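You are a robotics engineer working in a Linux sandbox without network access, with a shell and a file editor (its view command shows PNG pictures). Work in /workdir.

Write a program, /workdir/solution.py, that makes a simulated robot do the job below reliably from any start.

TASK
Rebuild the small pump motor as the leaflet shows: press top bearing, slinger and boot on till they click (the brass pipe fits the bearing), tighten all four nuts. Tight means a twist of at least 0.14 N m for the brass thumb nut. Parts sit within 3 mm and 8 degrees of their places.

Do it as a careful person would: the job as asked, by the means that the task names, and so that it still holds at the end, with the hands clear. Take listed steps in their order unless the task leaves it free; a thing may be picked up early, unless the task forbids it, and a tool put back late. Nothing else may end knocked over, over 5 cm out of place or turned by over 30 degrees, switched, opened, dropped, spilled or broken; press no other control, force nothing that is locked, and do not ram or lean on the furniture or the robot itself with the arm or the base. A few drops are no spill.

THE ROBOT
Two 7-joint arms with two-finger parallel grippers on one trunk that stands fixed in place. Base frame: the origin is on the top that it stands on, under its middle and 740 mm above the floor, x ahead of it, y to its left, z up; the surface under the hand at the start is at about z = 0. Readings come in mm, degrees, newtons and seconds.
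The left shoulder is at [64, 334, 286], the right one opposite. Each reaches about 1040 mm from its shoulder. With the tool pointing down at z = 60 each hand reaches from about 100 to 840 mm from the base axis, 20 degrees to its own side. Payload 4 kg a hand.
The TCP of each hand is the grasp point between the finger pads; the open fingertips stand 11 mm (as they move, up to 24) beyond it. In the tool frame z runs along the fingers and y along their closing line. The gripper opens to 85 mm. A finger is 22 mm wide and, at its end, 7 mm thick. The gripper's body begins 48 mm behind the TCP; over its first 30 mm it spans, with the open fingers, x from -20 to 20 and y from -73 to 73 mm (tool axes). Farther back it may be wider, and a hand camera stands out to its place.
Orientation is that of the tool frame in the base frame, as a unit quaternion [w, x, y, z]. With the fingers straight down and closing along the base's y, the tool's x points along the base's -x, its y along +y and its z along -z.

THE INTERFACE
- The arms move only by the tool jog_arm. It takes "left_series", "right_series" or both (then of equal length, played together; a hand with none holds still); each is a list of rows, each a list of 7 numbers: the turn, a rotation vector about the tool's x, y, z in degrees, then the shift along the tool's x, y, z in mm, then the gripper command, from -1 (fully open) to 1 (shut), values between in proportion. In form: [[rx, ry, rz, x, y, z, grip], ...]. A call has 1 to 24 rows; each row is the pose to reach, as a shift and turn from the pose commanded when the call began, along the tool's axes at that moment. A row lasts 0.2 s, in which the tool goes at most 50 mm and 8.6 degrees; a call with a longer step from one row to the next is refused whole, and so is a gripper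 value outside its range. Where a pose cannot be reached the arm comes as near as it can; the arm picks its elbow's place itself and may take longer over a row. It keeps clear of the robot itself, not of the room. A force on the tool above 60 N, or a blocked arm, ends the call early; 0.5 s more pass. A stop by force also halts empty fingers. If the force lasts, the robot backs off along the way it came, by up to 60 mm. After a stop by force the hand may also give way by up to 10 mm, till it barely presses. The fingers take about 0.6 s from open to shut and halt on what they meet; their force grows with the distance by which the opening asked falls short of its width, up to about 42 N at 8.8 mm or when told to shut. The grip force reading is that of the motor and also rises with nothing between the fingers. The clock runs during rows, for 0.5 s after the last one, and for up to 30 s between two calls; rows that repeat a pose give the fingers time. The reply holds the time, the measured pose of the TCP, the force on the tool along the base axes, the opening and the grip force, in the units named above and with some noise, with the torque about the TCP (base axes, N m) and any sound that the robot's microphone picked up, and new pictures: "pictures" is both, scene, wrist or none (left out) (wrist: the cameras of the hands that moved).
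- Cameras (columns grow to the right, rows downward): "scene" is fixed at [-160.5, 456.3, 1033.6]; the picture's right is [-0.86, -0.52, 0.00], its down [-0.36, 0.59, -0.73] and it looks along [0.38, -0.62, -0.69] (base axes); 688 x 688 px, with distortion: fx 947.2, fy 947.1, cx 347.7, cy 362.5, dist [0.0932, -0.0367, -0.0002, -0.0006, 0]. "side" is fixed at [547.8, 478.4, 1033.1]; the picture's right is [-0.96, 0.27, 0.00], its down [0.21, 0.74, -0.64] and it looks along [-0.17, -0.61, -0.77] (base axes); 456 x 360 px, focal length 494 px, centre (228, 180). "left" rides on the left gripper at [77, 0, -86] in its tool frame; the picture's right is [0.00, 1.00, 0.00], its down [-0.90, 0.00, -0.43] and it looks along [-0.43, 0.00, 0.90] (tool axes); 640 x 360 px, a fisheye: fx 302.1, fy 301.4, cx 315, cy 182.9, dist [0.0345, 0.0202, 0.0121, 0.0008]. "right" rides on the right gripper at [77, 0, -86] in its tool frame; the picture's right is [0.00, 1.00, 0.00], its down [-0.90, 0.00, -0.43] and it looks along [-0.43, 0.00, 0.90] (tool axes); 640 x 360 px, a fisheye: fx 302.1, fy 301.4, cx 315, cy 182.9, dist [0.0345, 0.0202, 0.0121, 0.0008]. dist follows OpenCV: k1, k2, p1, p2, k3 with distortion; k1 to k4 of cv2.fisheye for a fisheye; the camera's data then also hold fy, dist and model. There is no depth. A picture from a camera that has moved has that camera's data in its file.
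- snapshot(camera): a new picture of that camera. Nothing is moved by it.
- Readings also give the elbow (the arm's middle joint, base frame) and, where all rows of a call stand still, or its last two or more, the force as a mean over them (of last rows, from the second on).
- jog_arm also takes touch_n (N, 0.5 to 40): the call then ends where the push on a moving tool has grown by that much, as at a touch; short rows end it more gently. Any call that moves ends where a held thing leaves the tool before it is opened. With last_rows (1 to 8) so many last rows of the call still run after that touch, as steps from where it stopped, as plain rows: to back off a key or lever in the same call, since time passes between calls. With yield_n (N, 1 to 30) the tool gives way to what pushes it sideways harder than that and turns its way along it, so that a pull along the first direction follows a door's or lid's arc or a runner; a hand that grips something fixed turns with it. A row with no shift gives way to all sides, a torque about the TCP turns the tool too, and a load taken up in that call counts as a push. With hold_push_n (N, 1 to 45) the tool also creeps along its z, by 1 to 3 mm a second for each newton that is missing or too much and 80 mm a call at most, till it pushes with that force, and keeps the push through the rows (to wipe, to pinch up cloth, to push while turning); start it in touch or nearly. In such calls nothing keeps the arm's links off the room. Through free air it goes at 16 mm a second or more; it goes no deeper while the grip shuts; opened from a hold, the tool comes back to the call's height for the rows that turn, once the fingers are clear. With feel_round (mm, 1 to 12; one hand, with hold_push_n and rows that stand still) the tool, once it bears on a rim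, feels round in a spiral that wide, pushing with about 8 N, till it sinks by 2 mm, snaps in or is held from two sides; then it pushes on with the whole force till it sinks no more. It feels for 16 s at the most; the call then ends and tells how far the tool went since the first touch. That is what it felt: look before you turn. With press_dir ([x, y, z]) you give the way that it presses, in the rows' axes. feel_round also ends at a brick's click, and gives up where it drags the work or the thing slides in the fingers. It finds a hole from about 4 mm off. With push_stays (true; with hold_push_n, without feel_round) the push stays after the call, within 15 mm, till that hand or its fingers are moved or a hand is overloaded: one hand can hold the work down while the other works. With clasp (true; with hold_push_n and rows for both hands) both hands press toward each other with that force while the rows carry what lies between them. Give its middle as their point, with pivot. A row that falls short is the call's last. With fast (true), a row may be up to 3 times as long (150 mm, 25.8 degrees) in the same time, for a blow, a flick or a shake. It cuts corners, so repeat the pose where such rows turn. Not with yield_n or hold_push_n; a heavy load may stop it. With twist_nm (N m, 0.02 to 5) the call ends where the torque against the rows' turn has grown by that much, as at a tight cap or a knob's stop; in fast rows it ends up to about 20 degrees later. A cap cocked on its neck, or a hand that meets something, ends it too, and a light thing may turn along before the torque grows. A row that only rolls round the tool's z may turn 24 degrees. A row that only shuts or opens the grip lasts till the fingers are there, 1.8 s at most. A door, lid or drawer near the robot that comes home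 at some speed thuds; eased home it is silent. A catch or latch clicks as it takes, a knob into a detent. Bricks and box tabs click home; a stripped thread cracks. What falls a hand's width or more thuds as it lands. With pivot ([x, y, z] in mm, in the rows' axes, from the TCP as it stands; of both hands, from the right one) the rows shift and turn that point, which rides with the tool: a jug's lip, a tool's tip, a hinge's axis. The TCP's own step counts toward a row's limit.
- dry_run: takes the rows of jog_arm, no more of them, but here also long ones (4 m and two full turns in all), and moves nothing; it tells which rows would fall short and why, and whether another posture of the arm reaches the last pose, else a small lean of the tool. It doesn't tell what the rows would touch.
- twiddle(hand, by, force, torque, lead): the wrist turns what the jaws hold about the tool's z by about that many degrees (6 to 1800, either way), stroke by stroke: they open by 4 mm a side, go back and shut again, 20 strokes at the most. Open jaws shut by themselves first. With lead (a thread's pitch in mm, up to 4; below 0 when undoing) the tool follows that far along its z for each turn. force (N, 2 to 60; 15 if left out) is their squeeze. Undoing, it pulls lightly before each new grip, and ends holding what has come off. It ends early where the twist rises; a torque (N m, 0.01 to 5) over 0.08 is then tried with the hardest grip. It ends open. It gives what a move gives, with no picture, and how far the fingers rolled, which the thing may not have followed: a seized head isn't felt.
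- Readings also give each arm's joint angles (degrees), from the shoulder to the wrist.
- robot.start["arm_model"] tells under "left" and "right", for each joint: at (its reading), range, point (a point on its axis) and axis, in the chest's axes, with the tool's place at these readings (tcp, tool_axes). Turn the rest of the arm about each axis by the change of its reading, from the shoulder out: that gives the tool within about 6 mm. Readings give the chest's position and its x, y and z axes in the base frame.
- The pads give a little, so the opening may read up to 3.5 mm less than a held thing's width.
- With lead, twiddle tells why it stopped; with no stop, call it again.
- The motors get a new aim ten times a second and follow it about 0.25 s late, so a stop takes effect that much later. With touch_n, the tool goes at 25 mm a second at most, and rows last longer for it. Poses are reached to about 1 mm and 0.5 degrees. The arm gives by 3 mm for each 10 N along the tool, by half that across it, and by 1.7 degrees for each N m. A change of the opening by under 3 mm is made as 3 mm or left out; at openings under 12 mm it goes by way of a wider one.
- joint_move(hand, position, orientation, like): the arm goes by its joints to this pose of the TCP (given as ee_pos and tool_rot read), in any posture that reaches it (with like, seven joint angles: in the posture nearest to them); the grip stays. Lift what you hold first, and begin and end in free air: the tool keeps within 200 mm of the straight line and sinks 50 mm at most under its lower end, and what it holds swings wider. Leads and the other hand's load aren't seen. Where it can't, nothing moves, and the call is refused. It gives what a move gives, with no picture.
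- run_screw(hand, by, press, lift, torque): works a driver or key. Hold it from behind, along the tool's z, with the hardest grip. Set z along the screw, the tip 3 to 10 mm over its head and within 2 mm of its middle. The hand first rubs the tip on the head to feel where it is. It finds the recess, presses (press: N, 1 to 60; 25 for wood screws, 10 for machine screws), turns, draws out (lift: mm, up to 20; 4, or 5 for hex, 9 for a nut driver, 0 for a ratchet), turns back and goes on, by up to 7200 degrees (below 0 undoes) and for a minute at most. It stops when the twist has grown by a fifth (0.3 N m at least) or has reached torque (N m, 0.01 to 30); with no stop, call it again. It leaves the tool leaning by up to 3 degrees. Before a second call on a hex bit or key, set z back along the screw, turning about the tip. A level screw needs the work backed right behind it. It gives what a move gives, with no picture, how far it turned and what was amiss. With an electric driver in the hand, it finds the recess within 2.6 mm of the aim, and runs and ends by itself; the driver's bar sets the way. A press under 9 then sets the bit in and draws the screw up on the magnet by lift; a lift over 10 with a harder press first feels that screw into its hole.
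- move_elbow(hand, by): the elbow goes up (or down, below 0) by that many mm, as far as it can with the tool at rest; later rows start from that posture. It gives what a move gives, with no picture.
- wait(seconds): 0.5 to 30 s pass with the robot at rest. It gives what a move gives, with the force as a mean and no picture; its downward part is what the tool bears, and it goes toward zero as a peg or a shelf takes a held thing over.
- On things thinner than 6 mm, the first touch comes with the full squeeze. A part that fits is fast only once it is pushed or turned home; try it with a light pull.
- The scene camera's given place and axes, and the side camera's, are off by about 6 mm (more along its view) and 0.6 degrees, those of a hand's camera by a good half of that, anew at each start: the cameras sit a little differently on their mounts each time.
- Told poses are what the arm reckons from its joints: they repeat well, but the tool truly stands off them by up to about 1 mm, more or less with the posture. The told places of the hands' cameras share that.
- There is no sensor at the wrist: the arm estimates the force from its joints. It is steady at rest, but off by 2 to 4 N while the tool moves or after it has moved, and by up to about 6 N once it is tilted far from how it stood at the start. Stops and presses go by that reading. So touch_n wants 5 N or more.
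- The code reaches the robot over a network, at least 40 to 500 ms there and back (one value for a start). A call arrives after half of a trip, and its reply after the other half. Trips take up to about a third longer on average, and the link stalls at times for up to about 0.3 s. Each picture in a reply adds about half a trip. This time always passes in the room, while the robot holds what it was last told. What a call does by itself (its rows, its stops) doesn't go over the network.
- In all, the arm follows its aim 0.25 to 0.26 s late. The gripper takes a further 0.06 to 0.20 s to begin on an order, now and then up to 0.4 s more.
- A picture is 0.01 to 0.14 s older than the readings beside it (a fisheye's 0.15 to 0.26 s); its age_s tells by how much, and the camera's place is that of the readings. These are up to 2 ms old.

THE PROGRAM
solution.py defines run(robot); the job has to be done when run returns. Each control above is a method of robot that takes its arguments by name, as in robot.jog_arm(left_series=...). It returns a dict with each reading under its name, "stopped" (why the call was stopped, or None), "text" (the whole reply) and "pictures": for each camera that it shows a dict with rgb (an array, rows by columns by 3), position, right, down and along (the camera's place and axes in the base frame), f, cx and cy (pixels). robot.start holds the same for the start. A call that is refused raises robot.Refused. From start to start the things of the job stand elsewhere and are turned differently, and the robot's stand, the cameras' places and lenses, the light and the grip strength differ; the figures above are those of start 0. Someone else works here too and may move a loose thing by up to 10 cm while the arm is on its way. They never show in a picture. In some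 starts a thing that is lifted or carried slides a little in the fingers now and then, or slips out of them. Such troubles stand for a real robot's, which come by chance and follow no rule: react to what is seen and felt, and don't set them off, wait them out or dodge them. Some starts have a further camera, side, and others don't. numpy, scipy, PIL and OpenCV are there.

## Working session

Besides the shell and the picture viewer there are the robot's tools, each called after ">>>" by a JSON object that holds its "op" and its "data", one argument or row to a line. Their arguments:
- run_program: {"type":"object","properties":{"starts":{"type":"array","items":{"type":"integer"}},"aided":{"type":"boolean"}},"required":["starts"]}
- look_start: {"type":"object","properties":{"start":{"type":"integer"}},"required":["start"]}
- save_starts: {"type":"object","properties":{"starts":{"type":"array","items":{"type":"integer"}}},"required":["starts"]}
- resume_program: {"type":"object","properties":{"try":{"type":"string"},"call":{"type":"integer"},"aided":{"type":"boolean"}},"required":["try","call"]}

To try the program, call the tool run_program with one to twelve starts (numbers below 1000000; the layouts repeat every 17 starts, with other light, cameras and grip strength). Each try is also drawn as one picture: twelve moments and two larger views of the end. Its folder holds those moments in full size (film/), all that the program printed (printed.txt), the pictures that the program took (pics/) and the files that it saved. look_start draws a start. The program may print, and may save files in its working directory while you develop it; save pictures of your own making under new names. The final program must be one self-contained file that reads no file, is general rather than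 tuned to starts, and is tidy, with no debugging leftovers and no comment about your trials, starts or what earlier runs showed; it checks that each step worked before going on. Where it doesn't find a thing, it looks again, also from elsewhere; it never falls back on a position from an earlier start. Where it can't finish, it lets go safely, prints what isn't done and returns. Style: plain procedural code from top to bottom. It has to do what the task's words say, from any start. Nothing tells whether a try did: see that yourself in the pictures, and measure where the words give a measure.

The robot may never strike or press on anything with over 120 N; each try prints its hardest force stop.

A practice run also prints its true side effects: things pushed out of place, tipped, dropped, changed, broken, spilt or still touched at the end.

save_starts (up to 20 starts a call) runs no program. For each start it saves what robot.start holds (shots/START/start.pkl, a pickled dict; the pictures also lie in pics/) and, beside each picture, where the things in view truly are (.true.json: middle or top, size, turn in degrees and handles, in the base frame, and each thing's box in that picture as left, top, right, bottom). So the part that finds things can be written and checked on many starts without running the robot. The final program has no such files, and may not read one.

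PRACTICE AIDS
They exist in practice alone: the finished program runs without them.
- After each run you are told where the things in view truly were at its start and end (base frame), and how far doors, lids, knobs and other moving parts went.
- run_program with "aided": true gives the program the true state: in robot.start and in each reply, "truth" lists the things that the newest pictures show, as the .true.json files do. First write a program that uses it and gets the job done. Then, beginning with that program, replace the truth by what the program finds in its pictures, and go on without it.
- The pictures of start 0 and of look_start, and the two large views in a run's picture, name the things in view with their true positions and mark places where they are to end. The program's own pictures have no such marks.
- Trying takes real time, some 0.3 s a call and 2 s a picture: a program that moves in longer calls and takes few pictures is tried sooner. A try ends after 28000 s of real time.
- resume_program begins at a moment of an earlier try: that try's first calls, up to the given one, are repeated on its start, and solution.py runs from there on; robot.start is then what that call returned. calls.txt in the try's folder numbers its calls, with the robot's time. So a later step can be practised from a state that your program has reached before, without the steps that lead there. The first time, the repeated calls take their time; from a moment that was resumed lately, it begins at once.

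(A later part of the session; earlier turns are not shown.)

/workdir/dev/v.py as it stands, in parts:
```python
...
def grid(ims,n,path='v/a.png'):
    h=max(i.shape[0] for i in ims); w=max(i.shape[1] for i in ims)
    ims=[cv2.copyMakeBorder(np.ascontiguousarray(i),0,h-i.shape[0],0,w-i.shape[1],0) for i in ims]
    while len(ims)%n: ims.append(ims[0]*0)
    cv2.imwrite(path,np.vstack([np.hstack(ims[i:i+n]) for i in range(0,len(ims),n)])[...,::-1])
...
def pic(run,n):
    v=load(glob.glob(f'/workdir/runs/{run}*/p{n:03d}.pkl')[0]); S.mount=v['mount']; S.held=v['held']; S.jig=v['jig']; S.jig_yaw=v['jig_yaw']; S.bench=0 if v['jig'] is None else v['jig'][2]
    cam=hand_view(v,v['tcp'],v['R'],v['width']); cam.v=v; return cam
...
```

View /workdir/runs/030_start234/film.png

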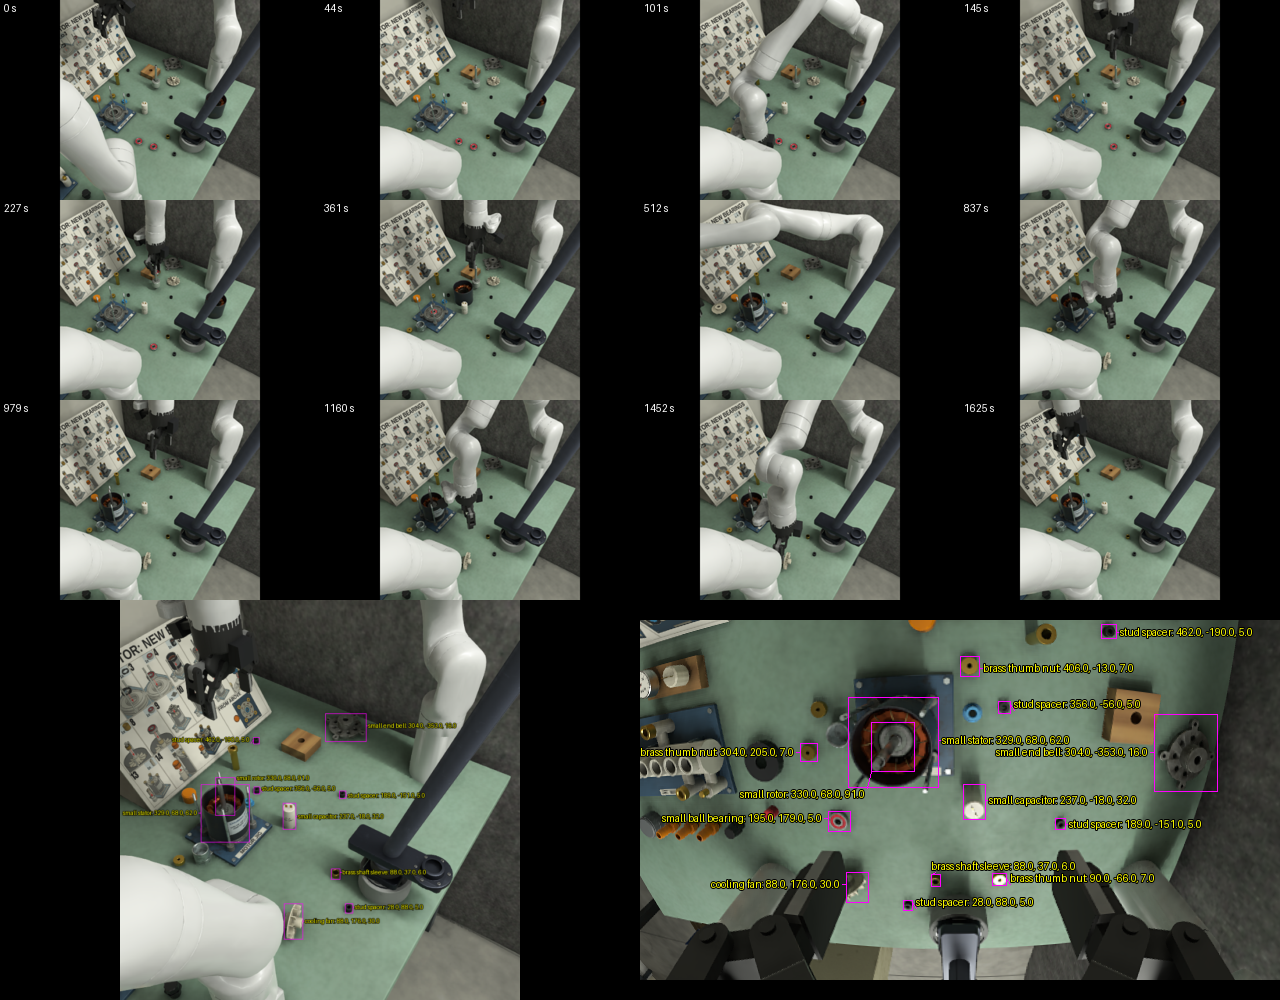

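View /workdir/runs/030_start205/film.png

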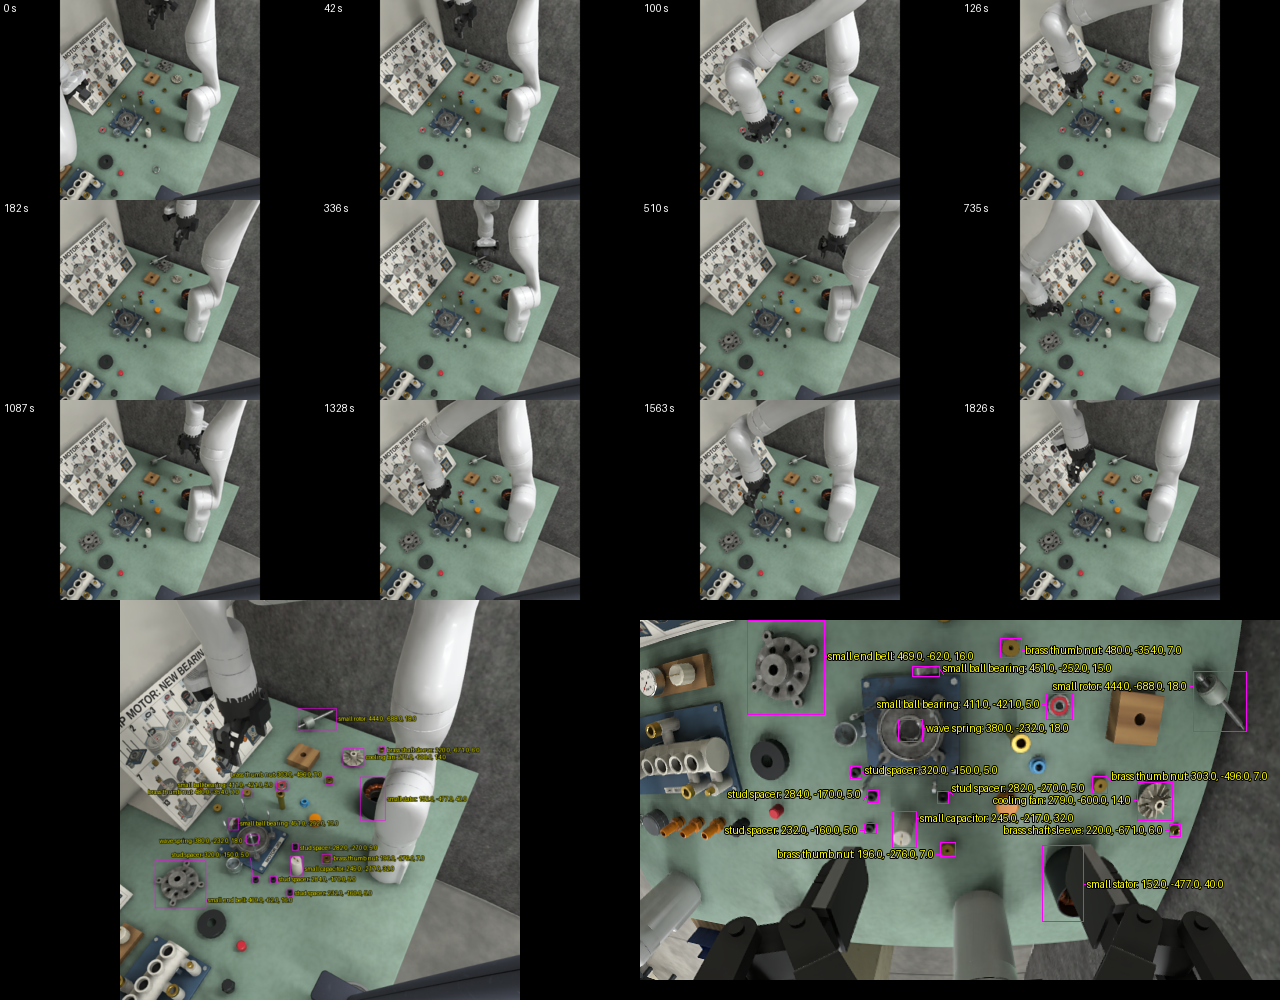

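```bash
cd /workdir && f=runs/030_start205/log.txt; grep -n "" $f | sed -n '/=== step 2 /,/found 17/p' | cut -c1-230 | head -70
```

```text
96:[56 137/233] === step 2 after call 56 fit the bottom bearing
97:[56 137/233] take bearing [ 457.2 -136.9   27.6  275.     0. ] 42
98:[56 137/234] travel [ 457.2 -136.9   64.6  275.     0. ] [[381.0, -232.0, 205.0], [457.0, -137.0, 165.0]]
99:[57 139/235]     jog_a  [ 380.5 -232.   205.5    0.    -0. ] w 44.9 g0 F [ 0.5 -0.2 -1.2] 
100:[58 145/241]     joint  [ 456.9 -136.7  164.9  -85.    -0. ] w 44.9 g0 F [ 0.8  1.2 -0.2] 
101:[59 146/244]     jog_a  [ 457.1 -136.9   64.7  -85.    -0. ] w 41.6 g0 F [0.9 1.4 0.4] 
102:[60 148/247]     jog_a  [ 456.9 -137.1   64.7  -85.    -0. ] w 41.6 g0 F [0.3 1.3 0.3] 
103:[60 148/247]     picture 19 2
104:[60 148/247] pinpoint bearing [0. 0.] 0.48 0.65
105:[60 148/247]    fit [ 0.  -0.3  0. ] 0.66
106:[61 149/248]     jog_a  [ 456.8 -137.1   37.8  -85.    -0. ] w 41.6 g0 F [-0.6  0.7  0.1] 
107:[62 150/250]     jog_a {'touch_n': 9} [ 456.8 -137.    27.4  -85.    -0. ] w 41.6 g0 F [ 0.1  1.  -0.6] 
108:[63 152/254]     jog_a  [ 456.9 -137.    27.7  -85.    -0. ] w 29.9 g34 F [ 0.3  1.  -0.3] 
109:[63 152/254]     picture 20 2
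110:[63 152/254] gauge bearing 0.6 [-0.18, -0.5, 0.08, 0.0] 0.6
111:[64 154/256]     jog_a  [ 457.1 -137.    57.9  -85.    -0. ] w 29.9 g33 F [-0.1  0.7 -1.2] 
112:[64 154/257] travel [ 482.5 -612.7  212.8    0.     0. ] [[457.0, -137.0, 127.0], [483.0, -613.0, 213.0]]
113:[65 155/260]     jog_a  [ 456.3 -137.   127.9  -85.    -0. ] w 29.9 g34 F [ 0.2  1.5 -1.5] 
114:[66 163/274]     joint  [ 492.5 -593.5  209.3   -3.7    0. ] w 0.0 g25 F [1.2 1.2 0.5] stopped : the held thing left the tool heard: thud
115:[66 163/274] TROUBLE the bearing slipped out of the fingers 
116:[67 164/277]     jog_a  [ 492.6 -593.2  209.2   -3.7    0. ] w 7.9 g0 F [1.1 1.1 0.3] 
117:[67 164/277] travel [ 440.5 -202.2  300.     0.     0. ] [[492.0, -594.0, 209.0], [441.0, -202.0, 300.0]]
118:[68 168/281]     joint  [ 440.2 -201.8  300.3    0.    -0. ] w 7.9 g0 F [ 1.1  1.  -0.2] 
119:[69 170/284]     jog_a  [ 440.4 -202.2  299.8    0.    -0. ] w 85.1 g0 F [ 1.   0.9 -0.2] 
120:[69 170/284]     picture 21 2
121:[69 170/284] travel [ 440.5 -382.2  300.     0.     0. ] [[441.0, -202.0, 300.0], [441.0, -382.0, 300.0]]
122:[70 172/288]     joint  [ 440.1 -382.7  300.1    0.    -0. ] w 85.1 g0 F [-0.6  2.1 -0.4] 
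123:[71 174/292]     jog_a  [ 440.3 -382.3  299.9    0.    -0. ] w 85.1 g0 F [-0.6  2.3 -0.4] 
124:[71 174/292]     picture 22 2
125:[71 174/292] travel [ 440.5 -562.2  300.     0.     0. ] [[441.0, -382.0, 300.0], [441.0, -562.0, 300.0]]
126:[72 176/294]     joint  [ 440.9 -563.   300.1    0.    -0. ] w 85.1 g0 F [ 0.6  1.  -0.1] 
127:[73 178/298]     jog_a  [ 440.2 -561.8  300.3    0.    -0. ] w 85.1 g0 F [ 0.6  1.1 -1.7] 
128:[73 178/298]     picture 23 2
129:[73 178/298] travel [ 250.5 -562.2  300.     0.     0. ] [[441.0, -562.0, 300.0], [251.0, -562.0, 300.0]]
130:[74 180/301]     joint  [ 250.3 -561.9  300.3    0.    -0. ] w 85.1 g0 F [ 0.3  0.9 -1. ] 
131:[75 182/304]     jog_a  [ 250.7 -562.   300.     0.    -0. ] w 85.1 g0 F [ 0.4  1.1 -1.1] 
132:[75 182/304]     picture 24 2
133:[75 182/304] travel [ 130.5 -582.2  300.     0.     0. ] [[251.0, -562.0, 300.0], [131.0, -582.0, 300.0]]
134:[76 184/307]     joint  [ 130.  -582.3  300.1    0.    -0. ] w 85.1 g0 F [ 0.3  1.1 -0.7] 
135:[77 186/310]     jog_a  [ 130.5 -582.4  300.     0.    -0. ] w 85.1 g0 F [ 0.3  1.1 -0.7] 
136:[77 186/310]     picture 25 2
137:[77 186/310] travel [ 250.5 -202.2  300.     0.     0. ] [[131.0, -582.0, 300.0], [251.0, -202.0, 300.0]]
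138:[78 193/318]     joint  [ 250.5 -202.6  299.9    0.    -0. ] w 85.1 g0 F [1.  1.7 0.9] 
139:[79 194/322]     jog_a  [ 250.6 -202.6  299.8    0.    -0. ] w 85.1 g0 F [1.1 1.6 0.9] 
140:[79 194/322]     picture 26 2
141:[79 194/322] travel [ 160.5 -142.2  300.     0.     0. ] [[251.0, -202.0, 300.0], [161.0, -142.0, 300.0]]
142:[80 197/326]     joint  [ 160.  -142.3  300.3    0.    -0. ] w 85.1 g0 F [ 0.3  0.4 -0.6] 
143:[81 198/329]     jog_a  [ 160.1 -142.2  299.8    0.    -0. ] w 85.1 g0 F [ 0.3  0.1 -0.6] 
144:[81 198/329]     picture 27 2
145:[81 198/334] found 17 of 19 [('fan', [279.0, -601.0], np.float64(0.4)), ('stator', [153.0, -478.0], np.float64(0.38)), ('bell', [393.0, -666.0], np.float64(0.24)), ('spacer', [283.0, -271.0], np.float64(0.51)), ('pipe', [375.0
```

```bash
cd /workdir && f=runs/030_start234/log.txt; awk '/^\[(19[0-9]|20[0-2]|22[5-9]|2[34][0-9]|250|28[0-6]) /' $f | cut -c1-230; cat dev/v.py
```

```text
[190 450/802]     jog_a {'touch_n': 7} [ 286.9 -122.2   51.    -3.6   15. ] w 18.1 g36 F [-1.   0.2 -0.2] 
[191 452/806]     jog_a {'touch_n': 5} [ 286.9 -122.2   47.6   -3.6   15. ] w 18.1 g36 F [-0.5 -0.3  0.2] stopped in row 7 : TOUCH
[192 454/809]     jog_a  [ 286.9 -122.2   47.5   -3.6   15. ] w 28.8 g0 F [-0.5 -0.3  0.1] 
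[193 455/810]     jog_a  [ 306.  -123.7  118.8   -3.6   15. ] w 28.8 g0 F [-1.2  0.  -2.1] 
[193 455/811] take fan [ 284.4 -122.    45.9  351.4    0. ] 29.6
[193 455/811] travel [ 284.4 -122.   119.4  351.4    0. ] [[306.0, -123.0, 119.0], [284.0, -122.0, 119.0]]
[194 458/814]     joint  [ 284.3 -122.2  119.9   -8.6   -0. ] w 28.8 g0 F [0.8 0.1 0.8] 
[195 459/818]     jog_a  [ 284.3 -122.2  119.7   -8.6   -0. ] w 28.8 g0 F [0.8 0.2 0.9] 
[195 459/818]     picture 52 5
[195 459/818] pinpoint fan [0. 0.] 0.31 0.53
[195 459/818]    fit [-0.1  0.6 -0. ] 0.76
[196 460/821]     jog_a  [ 284.1 -122.    57.1   -8.6   -0. ] w 28.8 g0 F [0.4 0.6 0.8] 
[197 462/822]     jog_a {'touch_n': 9} [ 284.1 -121.8   45.6   -8.6   -0. ] w 28.8 g0 F [ 0.6  0.2 -0.2] 
[198 463/827]     jog_a  [ 284.1 -121.8   45.6   -8.6   -0. ] w 17.6 g36 F [ 0.4  0.  -0.2] 
[198 463/827]     picture 53 5
[198 463/827] gauge fan 0.48 [0.02, -0.22, -0.04, -0.0] 0.65
[199 465/831]     jog_a  [ 284.3 -121.6   76.5   -8.6   -0. ] w 17.6 g36 F [ 0.   0.4 -1.8] 
[199 465/831] travel [329.5  67.7 225.6   0.   -0. ] [[284.0, -121.0, 225.0], [330.0, 68.0, 226.0]]
[200 467/835]     jog_a  [ 283.9 -121.5  225.4   -8.6   -0. ] w 0.0 g29 F [-0.2 -0.4  0. ] stopped in row 4 : the held thing left the tool heard: thud
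[200 467/835] TROUBLE the fan slipped out of the fingers 
[201 468/838]     jog_a  [ 283.9 -121.5  225.2   -8.6   -0. ] w 8.0 g0 F [-0.2 -0.2  0. ] 
[201 468/838] travel [389.4  98.  300.    0.    0. ] [[284.0, -121.0, 225.0], [389.0, 98.0, 300.0]]
[202 472/843]     joint  [389.1  98.5 299.7   0.   -0. ] w 8.0 g0 F [-0.6 -0.2 -0.8] 
[225 561/1006]     jog_a  [399.5 -69.5  75.  -10.   -0. ] w 85.3 g0 F [ 0.   0.3 -0.9] 
[226 562/1010]     jog_a  [399.7 -69.5  74.9 -10.   -0. ] w 85.3 g0 F [-0.1  0.2 -0.9] 
[226 562/1010]     picture 63 5
[226 562/1010] travel [399.6 153.7  74.8  10.    0. ] [[400.0, -70.0, 205.0], [400.0, 154.0, 75.0]]
[227 564/1013]     jog_a  [399.6 -69.7 205.4 -10.   -0. ] w 85.3 g0 F [-0.2 -0.5 -0.7] 
[228 566/1016]     joint  [399.8 154.3  74.4  10.   -0. ] w 85.3 g0 F [ 0.8  0.6 -0.7] 
[229 568/1020]     jog_a  [399.8 154.2  75.   10.   -0. ] w 85.3 g0 F [ 0.9  0.2 -0.5] 
[229 568/1020]     picture 64 5
[229 568/1022] study boot [459.9  41.9] 2 [([463.5, 41.9], 0, 0, np.float64(0.53), np.float64(5.31)), ([463.5, 41.4], 180, 0, np.float64(0.41), np.float64(3.8)), ([463.5, 33.7], 106, 268, np.float64(0.3), np.float64(2.46))]
[229 568/1024] take fan [464.2 131.6  25.5 310.  -50. ] 72.0
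[229 568/1024] travel [418.9 185.6  84.6 310.  -50. ] [[400.0, 154.0, 75.0], [419.0, 186.0, 125.0]]
[230 577/1035]     joint  [418.6 185.4 124.5 -50.  -50. ] w 85.3 g0 F [-1.2  0.9 -1. ] 
[231 578/1037]     jog_a  [418.6 185.   84.  -50.  -50. ] w 72.4 g0 F [-1.6  0.4 -1.1] 
[232 580/1041]     jog_a  [418.7 185.1  84.7 -50.  -50. ] w 72.4 g0 F [-1.6  0.9 -1.5] 
[232 580/1041]     picture 65 5
[232 580/1041] pinpoint fan [0.7 0. ] 0.4 0.55
[233 581/1042]     jog_a  [432.5 169.9  67.7 -50.  -50. ] w 72.4 g0 F [ 0.4  0.7 -0.6] 
[234 585/1048]     jog_a {'touch_n': 9} [464.9 131.2  25.6 -50.  -50. ] w 72.4 g0 F [-0.6  0.8 -0.1] 
[235 586/1053]     jog_a  [464.5 131.3  25.6 -50.  -50. ] w 59.6 g36 F [-0.7  0.8  0. ] 
[235 586/1053]     picture 66 5
[235 586/1054] gauge fan 0.5 [0.48, -0.1, 0.07, 0.0] 0.38
[236 588/1056]     jog_a  [465.4 131.5  55.9 -50.  -50. ] w 59.6 g35 F [-1.6 -0.3 -1.5] 
[236 588/1057] set aside fan [100.8 181.6  38.   17.9  45. ]
[236 588/1058] travel [100.8 181.6  68.   17.9  45. ] [[465.0, 132.0, 245.0], [101.0, 182.0, 245.0]]
[237 591/1063]     jog_a  [464.9 131.1 245.1 -50.  -50. ] w 59.6 g36 F [-0.2  0.1 -0.9] 
[238 598/1076]     joint  [101.1 181.5 245.2  17.9  45. ] w 59.6 g36 F [-1.3  0.3 -1.1] 
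[239 599/1080]     jog_a  [100.5 181.4  68.1  17.9  45. ] w 59.6 g35 F [-2.2  0.3  0. ] 
[240 601/1084]     jog_a  [100.5 181.2  68.2  17.9  45. ] w 59.6 g36 F [-2.6 -0.8 -0.4] 
[240 601/1084]     picture 67 5
[240 601/1084] gauge fan 0.4 [-0.12, -0.02, 0.38, -0.0] 0.32
[241 602/1086]     jog_a  [101.5 181.5  54.4  17.9  45. ] w 59.6 g36 F [-2.6  0.4 -0.4] 
[242 603/1089]     jog_a {'touch_n': 7} [101.7 181.5  42.5  17.9  45. ] w 59.6 g36 F [-3.5  0.1  0.4] 
[243 606/1094]     jog_a {'touch_n': 5} [101.3 181.8  38.1  17.9  45. ] w 59.6 g36 F [-3.1  0.   0.4] stopped in row 7 : TOUCH
[244 607/1096]     jog_a  [101.3 181.8  37.9  17.9  45. ] w 70.8 g0 F [-2.9 -0.2 -0.5] 
[245 608/1098]     jog_a  [163.1 201.3 103.2  17.9  45. ] w 70.8 g0 F [-3.   0.1 -1.8] 
[245 608/1099] travel [169.4  58.7  98.  410.    0. ] [[163.0, 202.0, 103.0], [169.0, 59.0, 125.0]]
[246 612/1104]     joint  [169.3  58.5 124.6  50.   -0. ] w 70.8 g0 F [-0.6 -0.9 -0.9] 
[247 613/1105]     jog_a  [169.3  58.6  97.6  50.   -0. ] w 70.8 g0 F [-0.2  0.8 -1.3] 
[248 615/1108]     jog_a  [169.2  58.5  97.8  50.   -0. ] w 85.3 g0 F [-0.2  0.8 -1.3] 
[248 615/1108]     picture 68 5
[248 615/1109] travel [220.9 236.1  98.  130.    0. ] [[169.0, 59.0, 98.0], [221.0, 236.0, 98.0]]
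[249 620/1116]     joint  [220.8 236.2  97.8 130.   -0. ] w 85.3 g0 F [-0.5  0.5 -1.3] 
[250 622/1120]     jog_a  [220.8 236.2  97.9 130.   -0. ] w 85.3 g0 F [ 0.3 -0.1 -1.1] 
[250 622/1120]     picture 69 5
[250 622/1125] travel [-132.3   54.7  248.   110.     0. ] None
[250 622/1128] study fan [ 89.4 178. ] 2 [([86.9, 174.9], 90, 199, np.float64(0.09), np.float64(0.98)), ([91.5, 177.5], 30, 5, np.float64(0.05), np.float64(0.4)), ([91.5, 177.5], 30, 5, np.float64(0.05), np.float64(0.4))]
[250 622/1128] TROUBLE the fan did not stay where it was put 
[280 743/1334]     joint  [225.8 215.4 124.6 -90.   -0. ] w 85.3 g0 F [ 0.3 -0.4 -0.7] 
[281 744/1336]     jog_a  [226.  215.7  97.4 -90.   -0. ] w 85.3 g0 F [ 0.7  0.2 -0.5] 
[282 745/1340]     jog_a  [226.1 215.4  97.8 -90.   -0. ] w 85.3 g0 F [ 1.2  0.8 -0.7] 
[282 745/1340]     picture 84 5
[282 745/1344] travel [-162.7  215.4  248.   270.     0. ] None
[282 745/1344] travel [170.7 -64.3 248.  190.    0. ] [[226.0, 215.0, 98.0], [171.0, -64.0, 248.0]]
[283 765/1368]     joint  [ 170.6  -63.9  247.7 -170.    -0. ] w 85.3 g0 F [-0.5  1.1 -1.1] 
[284 767/1372]     jog_a  [ 170.6  -63.9  247.7 -170.    -0. ] w 85.3 g0 F [-0.5  1.  -1. ] 
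[284 767/1372]     picture 85 5
[284 767/1375] study fan [ 87.8 175.4] 2 [([86.2, 175.5], 90, 201, np.float64(0.21), np.float64(2.24)), ([84.1, 181.1], 120, 174, np.float64(0.09), np.float64(0.85)), ([88.8, 186.8], 38, 268, np.float64(0.09), np.float64(0.73))]
[284 767/1377] take fan [ 83.3 174.4  37.4 381.  -45. ] 72.0
[284 767/1383] travel [ 22.5 151.1 102.5 381.  -45. ] None
[284 767/1383] take fan [ 82.7 174.1  36.7 381.  -50. ] 66.0
[284 767/1388] travel [ 16.9 148.9  95.9 381.  -50. ] None
[284 767/1389] take fan [ 91.3 177.5  40.6 381.    5. ] 72.0
[284 767/1389] travel [ 98.8 180.3 132.2 381.    5. ] [[171.0, -64.0, 248.0], [99.0, 180.0, 132.0]]
[285 795/1418]     joint  [ 99.4 180.3 131.9  21.    5. ] w 85.3 g0 F [-0.4 -0.1 -0.8] 
[286 796/1423]     jog_a  [ 99.1 180.2 131.9  21.    5. ] w 72.4 g0 F [-0.6  0.  -0.7] 
[286 796/1423]     picture 86 5
[286 796/1423] pinpoint fan [0.7 0. ] 0.08 0.39
[286 796/1423] TROUBLE the fan is no longer where it was 
# offline loader: exec(open('dev/v.py').read())
import pickle,glob,json,sys,time,traceback
for _f in sorted(glob.glob('/workdir/dev/src/*.py')):
    if 'dbg' not in _f: exec(compile(open(_f).read(),_f,'exec'))
np.set_printoptions(suppress=True,precision=2,linewidth=170)
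QUIET=False
def log(*a):
    if not QUIET: print(*a)
def load(p): return pickle.load(open(p,'rb'))
def grid(ims,n,path='v/a.png'):
    h=max(i.shape[0] for i in ims); w=max(i.shape[1] for i in ims)
    ims=[cv2.copyMakeBorder(np.ascontiguousarray(i),0,h-i.shape[0],0,w-i.shape[1],0) for i in ims]
    while len(ims)%n: ims.append(ims[0]*0)
    cv2.imwrite(path,np.vstack([np.hstack(ims[i:i+n]) for i in range(0,len(ims),n)])[...,::-1])
def truth(s): return json.load(open(f'/workdir/shots/{s%17}/pics/000_scene.true.json'))['things']
def crop(cam,centre,half,px=300,edges=None,found=None,gamma=0.7):
    u=project(cam,np.array(centre,float)); k=px/(2*half*302/np.linalg.norm(np.array(centre)-cam.eye))
    M=np.array([[-k,0,px/2+k*u[0]],[0,-k,px/2+k*u[1]]])
    im=cv2.warpAffine((255*(cam.rgb/255.)**gamma).astype(np.uint8),M,(px,px),flags=cv2.INTER_CUBIC)
    if edges is not None:
        for i,p in enumerate(project(cam,edges[:,:3])):
            good=found is None or (np.linalg.norm(p-found[1][i])<0.7 and found[2][i]>0.2)
            cv2.circle(im,tuple(np.round(M@[*p,1]).astype(int).tolist()),1 if px>=250 else 0,(255,0,255) if good else (0,255,255),-1)
    return im
def show(i,centre,half,px=300):
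    cam,edges=S.dbg[0][i]; return crop(cam,centre,half,px,edges,S.dbg[1][i])
def pic(run,n):
    v=load(glob.glob(f'/workdir/runs/{run}*/p{n:03d}.pkl')[0]); S.mount=v['mount']; S.held=v['held']; S.jig=v['jig']; S.jig_yaw=v['jig_yaw']; S.bench=0 if v['jig'] is None else v['jig'][2]
    cam=hand_view(v,v['tcp'],v['R'],v['width']); cam.v=v; return cam
def zoom(run,ns,box=(215,100,415,330),k=1.6,cols=4,gamma=0.7):
    grid([cv2.resize((255*(pic(run,n).rgb[box[1]:box[3],box[0]:box[2]]/255.)**gamma).astype(np.uint8),None,fx=k,fy=k,interpolation=cv2.INTER_CUBIC) for n in ns],cols)
```

```bash
cd /workdir && export OMP_NUM_THREADS=1 && grep -E "picture|study|search" runs/030_start205/log.txt | sed -n 20,75p | cut -c1-120 | tr '\n' ';' | cut -c1-3000; python3 - <<'E'
exec(open('dev/v.py').read())
ims=[]
for n in (23,28,29):
    c=pic('030_start205',n); ims.append((255*(c.rgb/255.)**0.7).astype(np.uint8))
for n in (68,69,86):
    c=pic('030_start234',n); ims.append((255*(c.rgb/255.)**0.7).astype(np.uint8))
grid(ims,2)
E
```

```text
[63 152/254]     picture 20 2;[69 170/284]     picture 21 2;[71 174/292]     picture 22 2;[73 178/298]     picture 23 2;[75 182/304]     picture 24 2;[77 186/310]     picture 25 2;[79 194/322]     picture 26 2;[81 198/329]     picture 27 2;[81 198/343] search bearing [([471.0, -641.0], 90, np.float64(0.05)), ([452.0, -252.0], 90, np.float64(0.04)), ([100.0, ;[81 198/390] search rotor [([451.0, -629.0], 90, np.float64(0.12)), ([451.0, -628.0], 90, np.float64(0.12)), ([401.0, -2;[83 234/428]     picture 28 2;[85 243/440]     picture 29 2;[85 243/447] study rotor [ 450.8 -628.5] 2 [([472.1, -628.5], 90, 64, np.float64(0.14), np.float64(1.95)), ([437.4, -637;[87 267/475]     picture 30 2;[89 271/482]     picture 31 2;[91 275/490]     picture 32 2;[93 279/496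]     picture 33 2;[95 284/505]     picture 34 2;[97 287/511]     picture 35 2;[99 292/519]     picture 36 2;[99 292/538] search bearing [([438.0, -704.0], 90, np.float64(0.05)), ([452.0, -253.0], 90, np.float64(0.04)), ([100.0, ;[102 320/573]     picture 37 2;[104 323/579]     picture 38 2;[107 338/605]     picture 39 2;[110 343/614]     picture 40 2;[115 354/637]     picture 41 2;[124 372/665]     picture 42 2;[128 381/681]     picture 43 2;[130 385/687]     picture 44 2;[132 389/694]     picture 45 2;[134 393/701]     picture 46 2;[136 397/708]     picture 47 2;[138 405/719]     picture 48 2;[140 410/726]     picture 49 2;[140 410/739] search bearing [([452.0, -252.0], 90, np.float64(0.04)), ([401.0, -713.0], 53, np.float64(0.04)), ([452.0,;[140 410/780] search rotor [([412.0, -711.0], 90, np.float64(0.17)), ([477.0, -631.0], 90, np.float64(0.12)), ([392.0, -;[142 446/822]     picture 50 2;[144 453/833]     picture 51 2;[144 453/839] study rotor [ 411.8 -710.9] 2 [([407.9, -713.9], 90, 156, np.float64(0.06), np.float64(0.8)), ([437.6, -66;[146 462/853]     picture 52 2;[148 468/862]     picture 53 2;[148 468/870] study rotor [ 476.6 -631. ] 2 [([471.6, -627.0], 90, 71, np.float64(0.13), np.float64(1.74)), ([437.9, -64;[150 485/893]     picture 54 2;[152 489/901]     picture 55 2;[154 493/909]     picture 56 2;[156 497/916]     picture 57 2;[158 502/924]     picture 58 2;[160 506/931]     picture 59 2;[162 510/939]     picture 60 2;[162 510/958] search bearing [([439.0, -695.0], 90, np.float64(0.05)), ([452.0, -252.0], 90, np.float64(0.04)), ([101.0,;[165 538/988]     picture 61 2;[167 540/994]     picture 62 2;[170 548/1007]     picture 63 2;[174 557/1021]     picture 64 2;[176 562/1029]     picture 65 2;[178 566/1036]     picture 66 2;
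```

View /workdir/v/a.png

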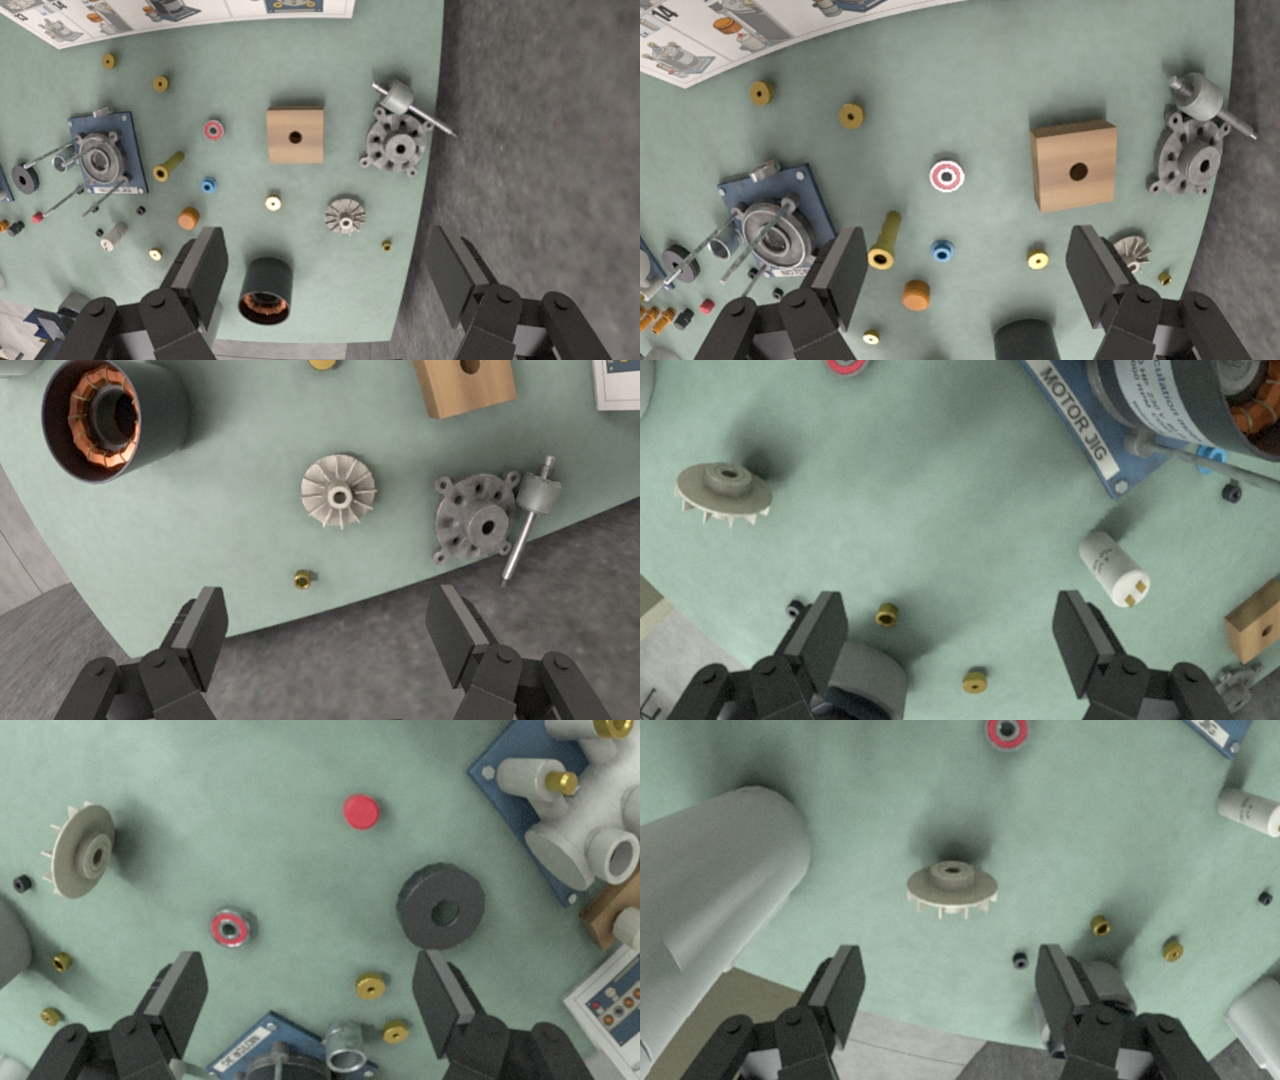

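```bash
cd /workdir && export OMP_NUM_THREADS=1 && cat dev/t28.py | head -50; grep -c "" runs/030_start205/log.txt; grep -E "picture|study" runs/030_start205/log.txt | awk '{print $1,$3,$4,$5,$6,$7}' | sed -n 48,110p | tr '\n' ';' | cut -c1-2500; python3 - <<'E'
exec(open('dev/v.py').read())
ims=[]
for n in (42,50,51,52,53,63):
    c=pic('030_start205',n); ims.append((255*(c.rgb/255.)**0.7).astype(np.uint8))
grid(ims,2)
E
```

```text
exec(open('dev/t26.py').read().split("if __name__")[0])
from multiprocessing import Pool
def study(kind,xy): return None
OUT=[]
def log(*a):
    if a[0]=='search': OUT.append(re.sub('np.float64','',str(a[2])))
def one(d):
    st=load(d+'/state_0.pkl'); vars(S).update(st); sv=surveys(d); res=[]
    if not any(s[3] for s in sv[1:]): return res
    S.bare=bare_ground(cams_of(d,sv[0][1])); last=None; count=0
    for step,ns,found,ss in sv[1:]:
        if not ss or not ns or (step,ss[0])==last or not os.path.exists(f'{d}/state_{step}.pkl'): continue
        last=step,ss[0]; cams=cams_of(d,ns); known=load(f'{d}/state_{step}.pkl')['loose']
        kinds=[s for s in ss if s[0]!=' ']
        for kind in dict.fromkeys(kinds):
            S.loose=[resting(k,xy) for k,xy,s in found if s>0.25 and k not in kinds]+[p for p in known if p.kind not in kinds]+[p for p in known if p.kind in kinds and any(k==p.kind and np.linalg.norm(p.xy-xy)<4 and s>.2 for k,xy,s in found)]
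            OUT.clear(); search(cams,kind,[]); sc,spots=S.dbg
            vals=[round(float(sc[tuple(((xy-S.corner)/CELL).round().astype(int))]),2) for xy in spots]
            res.append('%s %d %s %s %s\n      was %s'%(d[5:],step,kind,vals,OUT[0],[s.strip()[6:70] for s in ss if s.startswith('   study '+kind)][:2]))
    print('\n'.join(res),flush=True)
if __name__=='__main__': Pool(2).map(one,sorted(sum([glob.glob('runs/'+a) for a in sys.argv[1:]],[])),1)
937
[136 picture 47 2  ;[138 picture 48 2  ;[140 picture 49 2  ;[142 picture 50 2  ;[144 picture 51 2  ;[144 study rotor [ 411.8 -710.9];[146 picture 52 2  ;[148 picture 53 2  ;[148 study rotor [ 476.6 -631.;[150 picture 54 2  ;[152 picture 55 2  ;[154 picture 56 2  ;[156 picture 57 2  ;[158 picture 58 2  ;[160 picture 59 2  ;[162 picture 60 2  ;[165 picture 61 2  ;[167 picture 62 2  ;[170 picture 63 2  ;[174 picture 64 2  ;[176 picture 65 2  ;[178 picture 66 2  ;[180 picture 67 2  ;[182 picture 68 2  ;[184 picture 69 2  ;[186 picture 70 2  ;[188 picture 71 2  ;[190 picture 72 2  ;[190 study rotor [ 411.8 -710.9];[192 picture 73 2  ;[194 picture 74 2  ;[194 study rotor [ 476.6 -630.5];[196 picture 75 2  ;[198 picture 76 2  ;[200 picture 77 2  ;[200 study rotor [ 393.4 -250.8];[202 picture 78 2  ;[204 picture 79 2  ;[206 picture 80 2  ;[208 picture 81 2  ;[210 picture 82 2  ;[212 picture 83 2  ;[214 picture 84 2  ;[216 picture 85 2  ;[218 picture 86 2  ;[222 picture 87 2  ;[222 study bearing [ 452.5 -252.6];[225 picture 88 2  ;[227 picture 89 2  ;[227 study rotor [ 412.3 -709.9];[229 picture 90 2  ;[231 picture 91 2  ;[231 study rotor [ 437.4 -646.4];[234 picture 92 2  ;[236 picture 93 2  ;[240 picture 94 2  ;[242 picture 95 2  ;[244 picture 96 2  ;[246 picture 97 2  ;[248 picture 98 2  ;[250 picture 99 2  ;[252 picture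 100 2  ;[254 picture 101 2  ;
```

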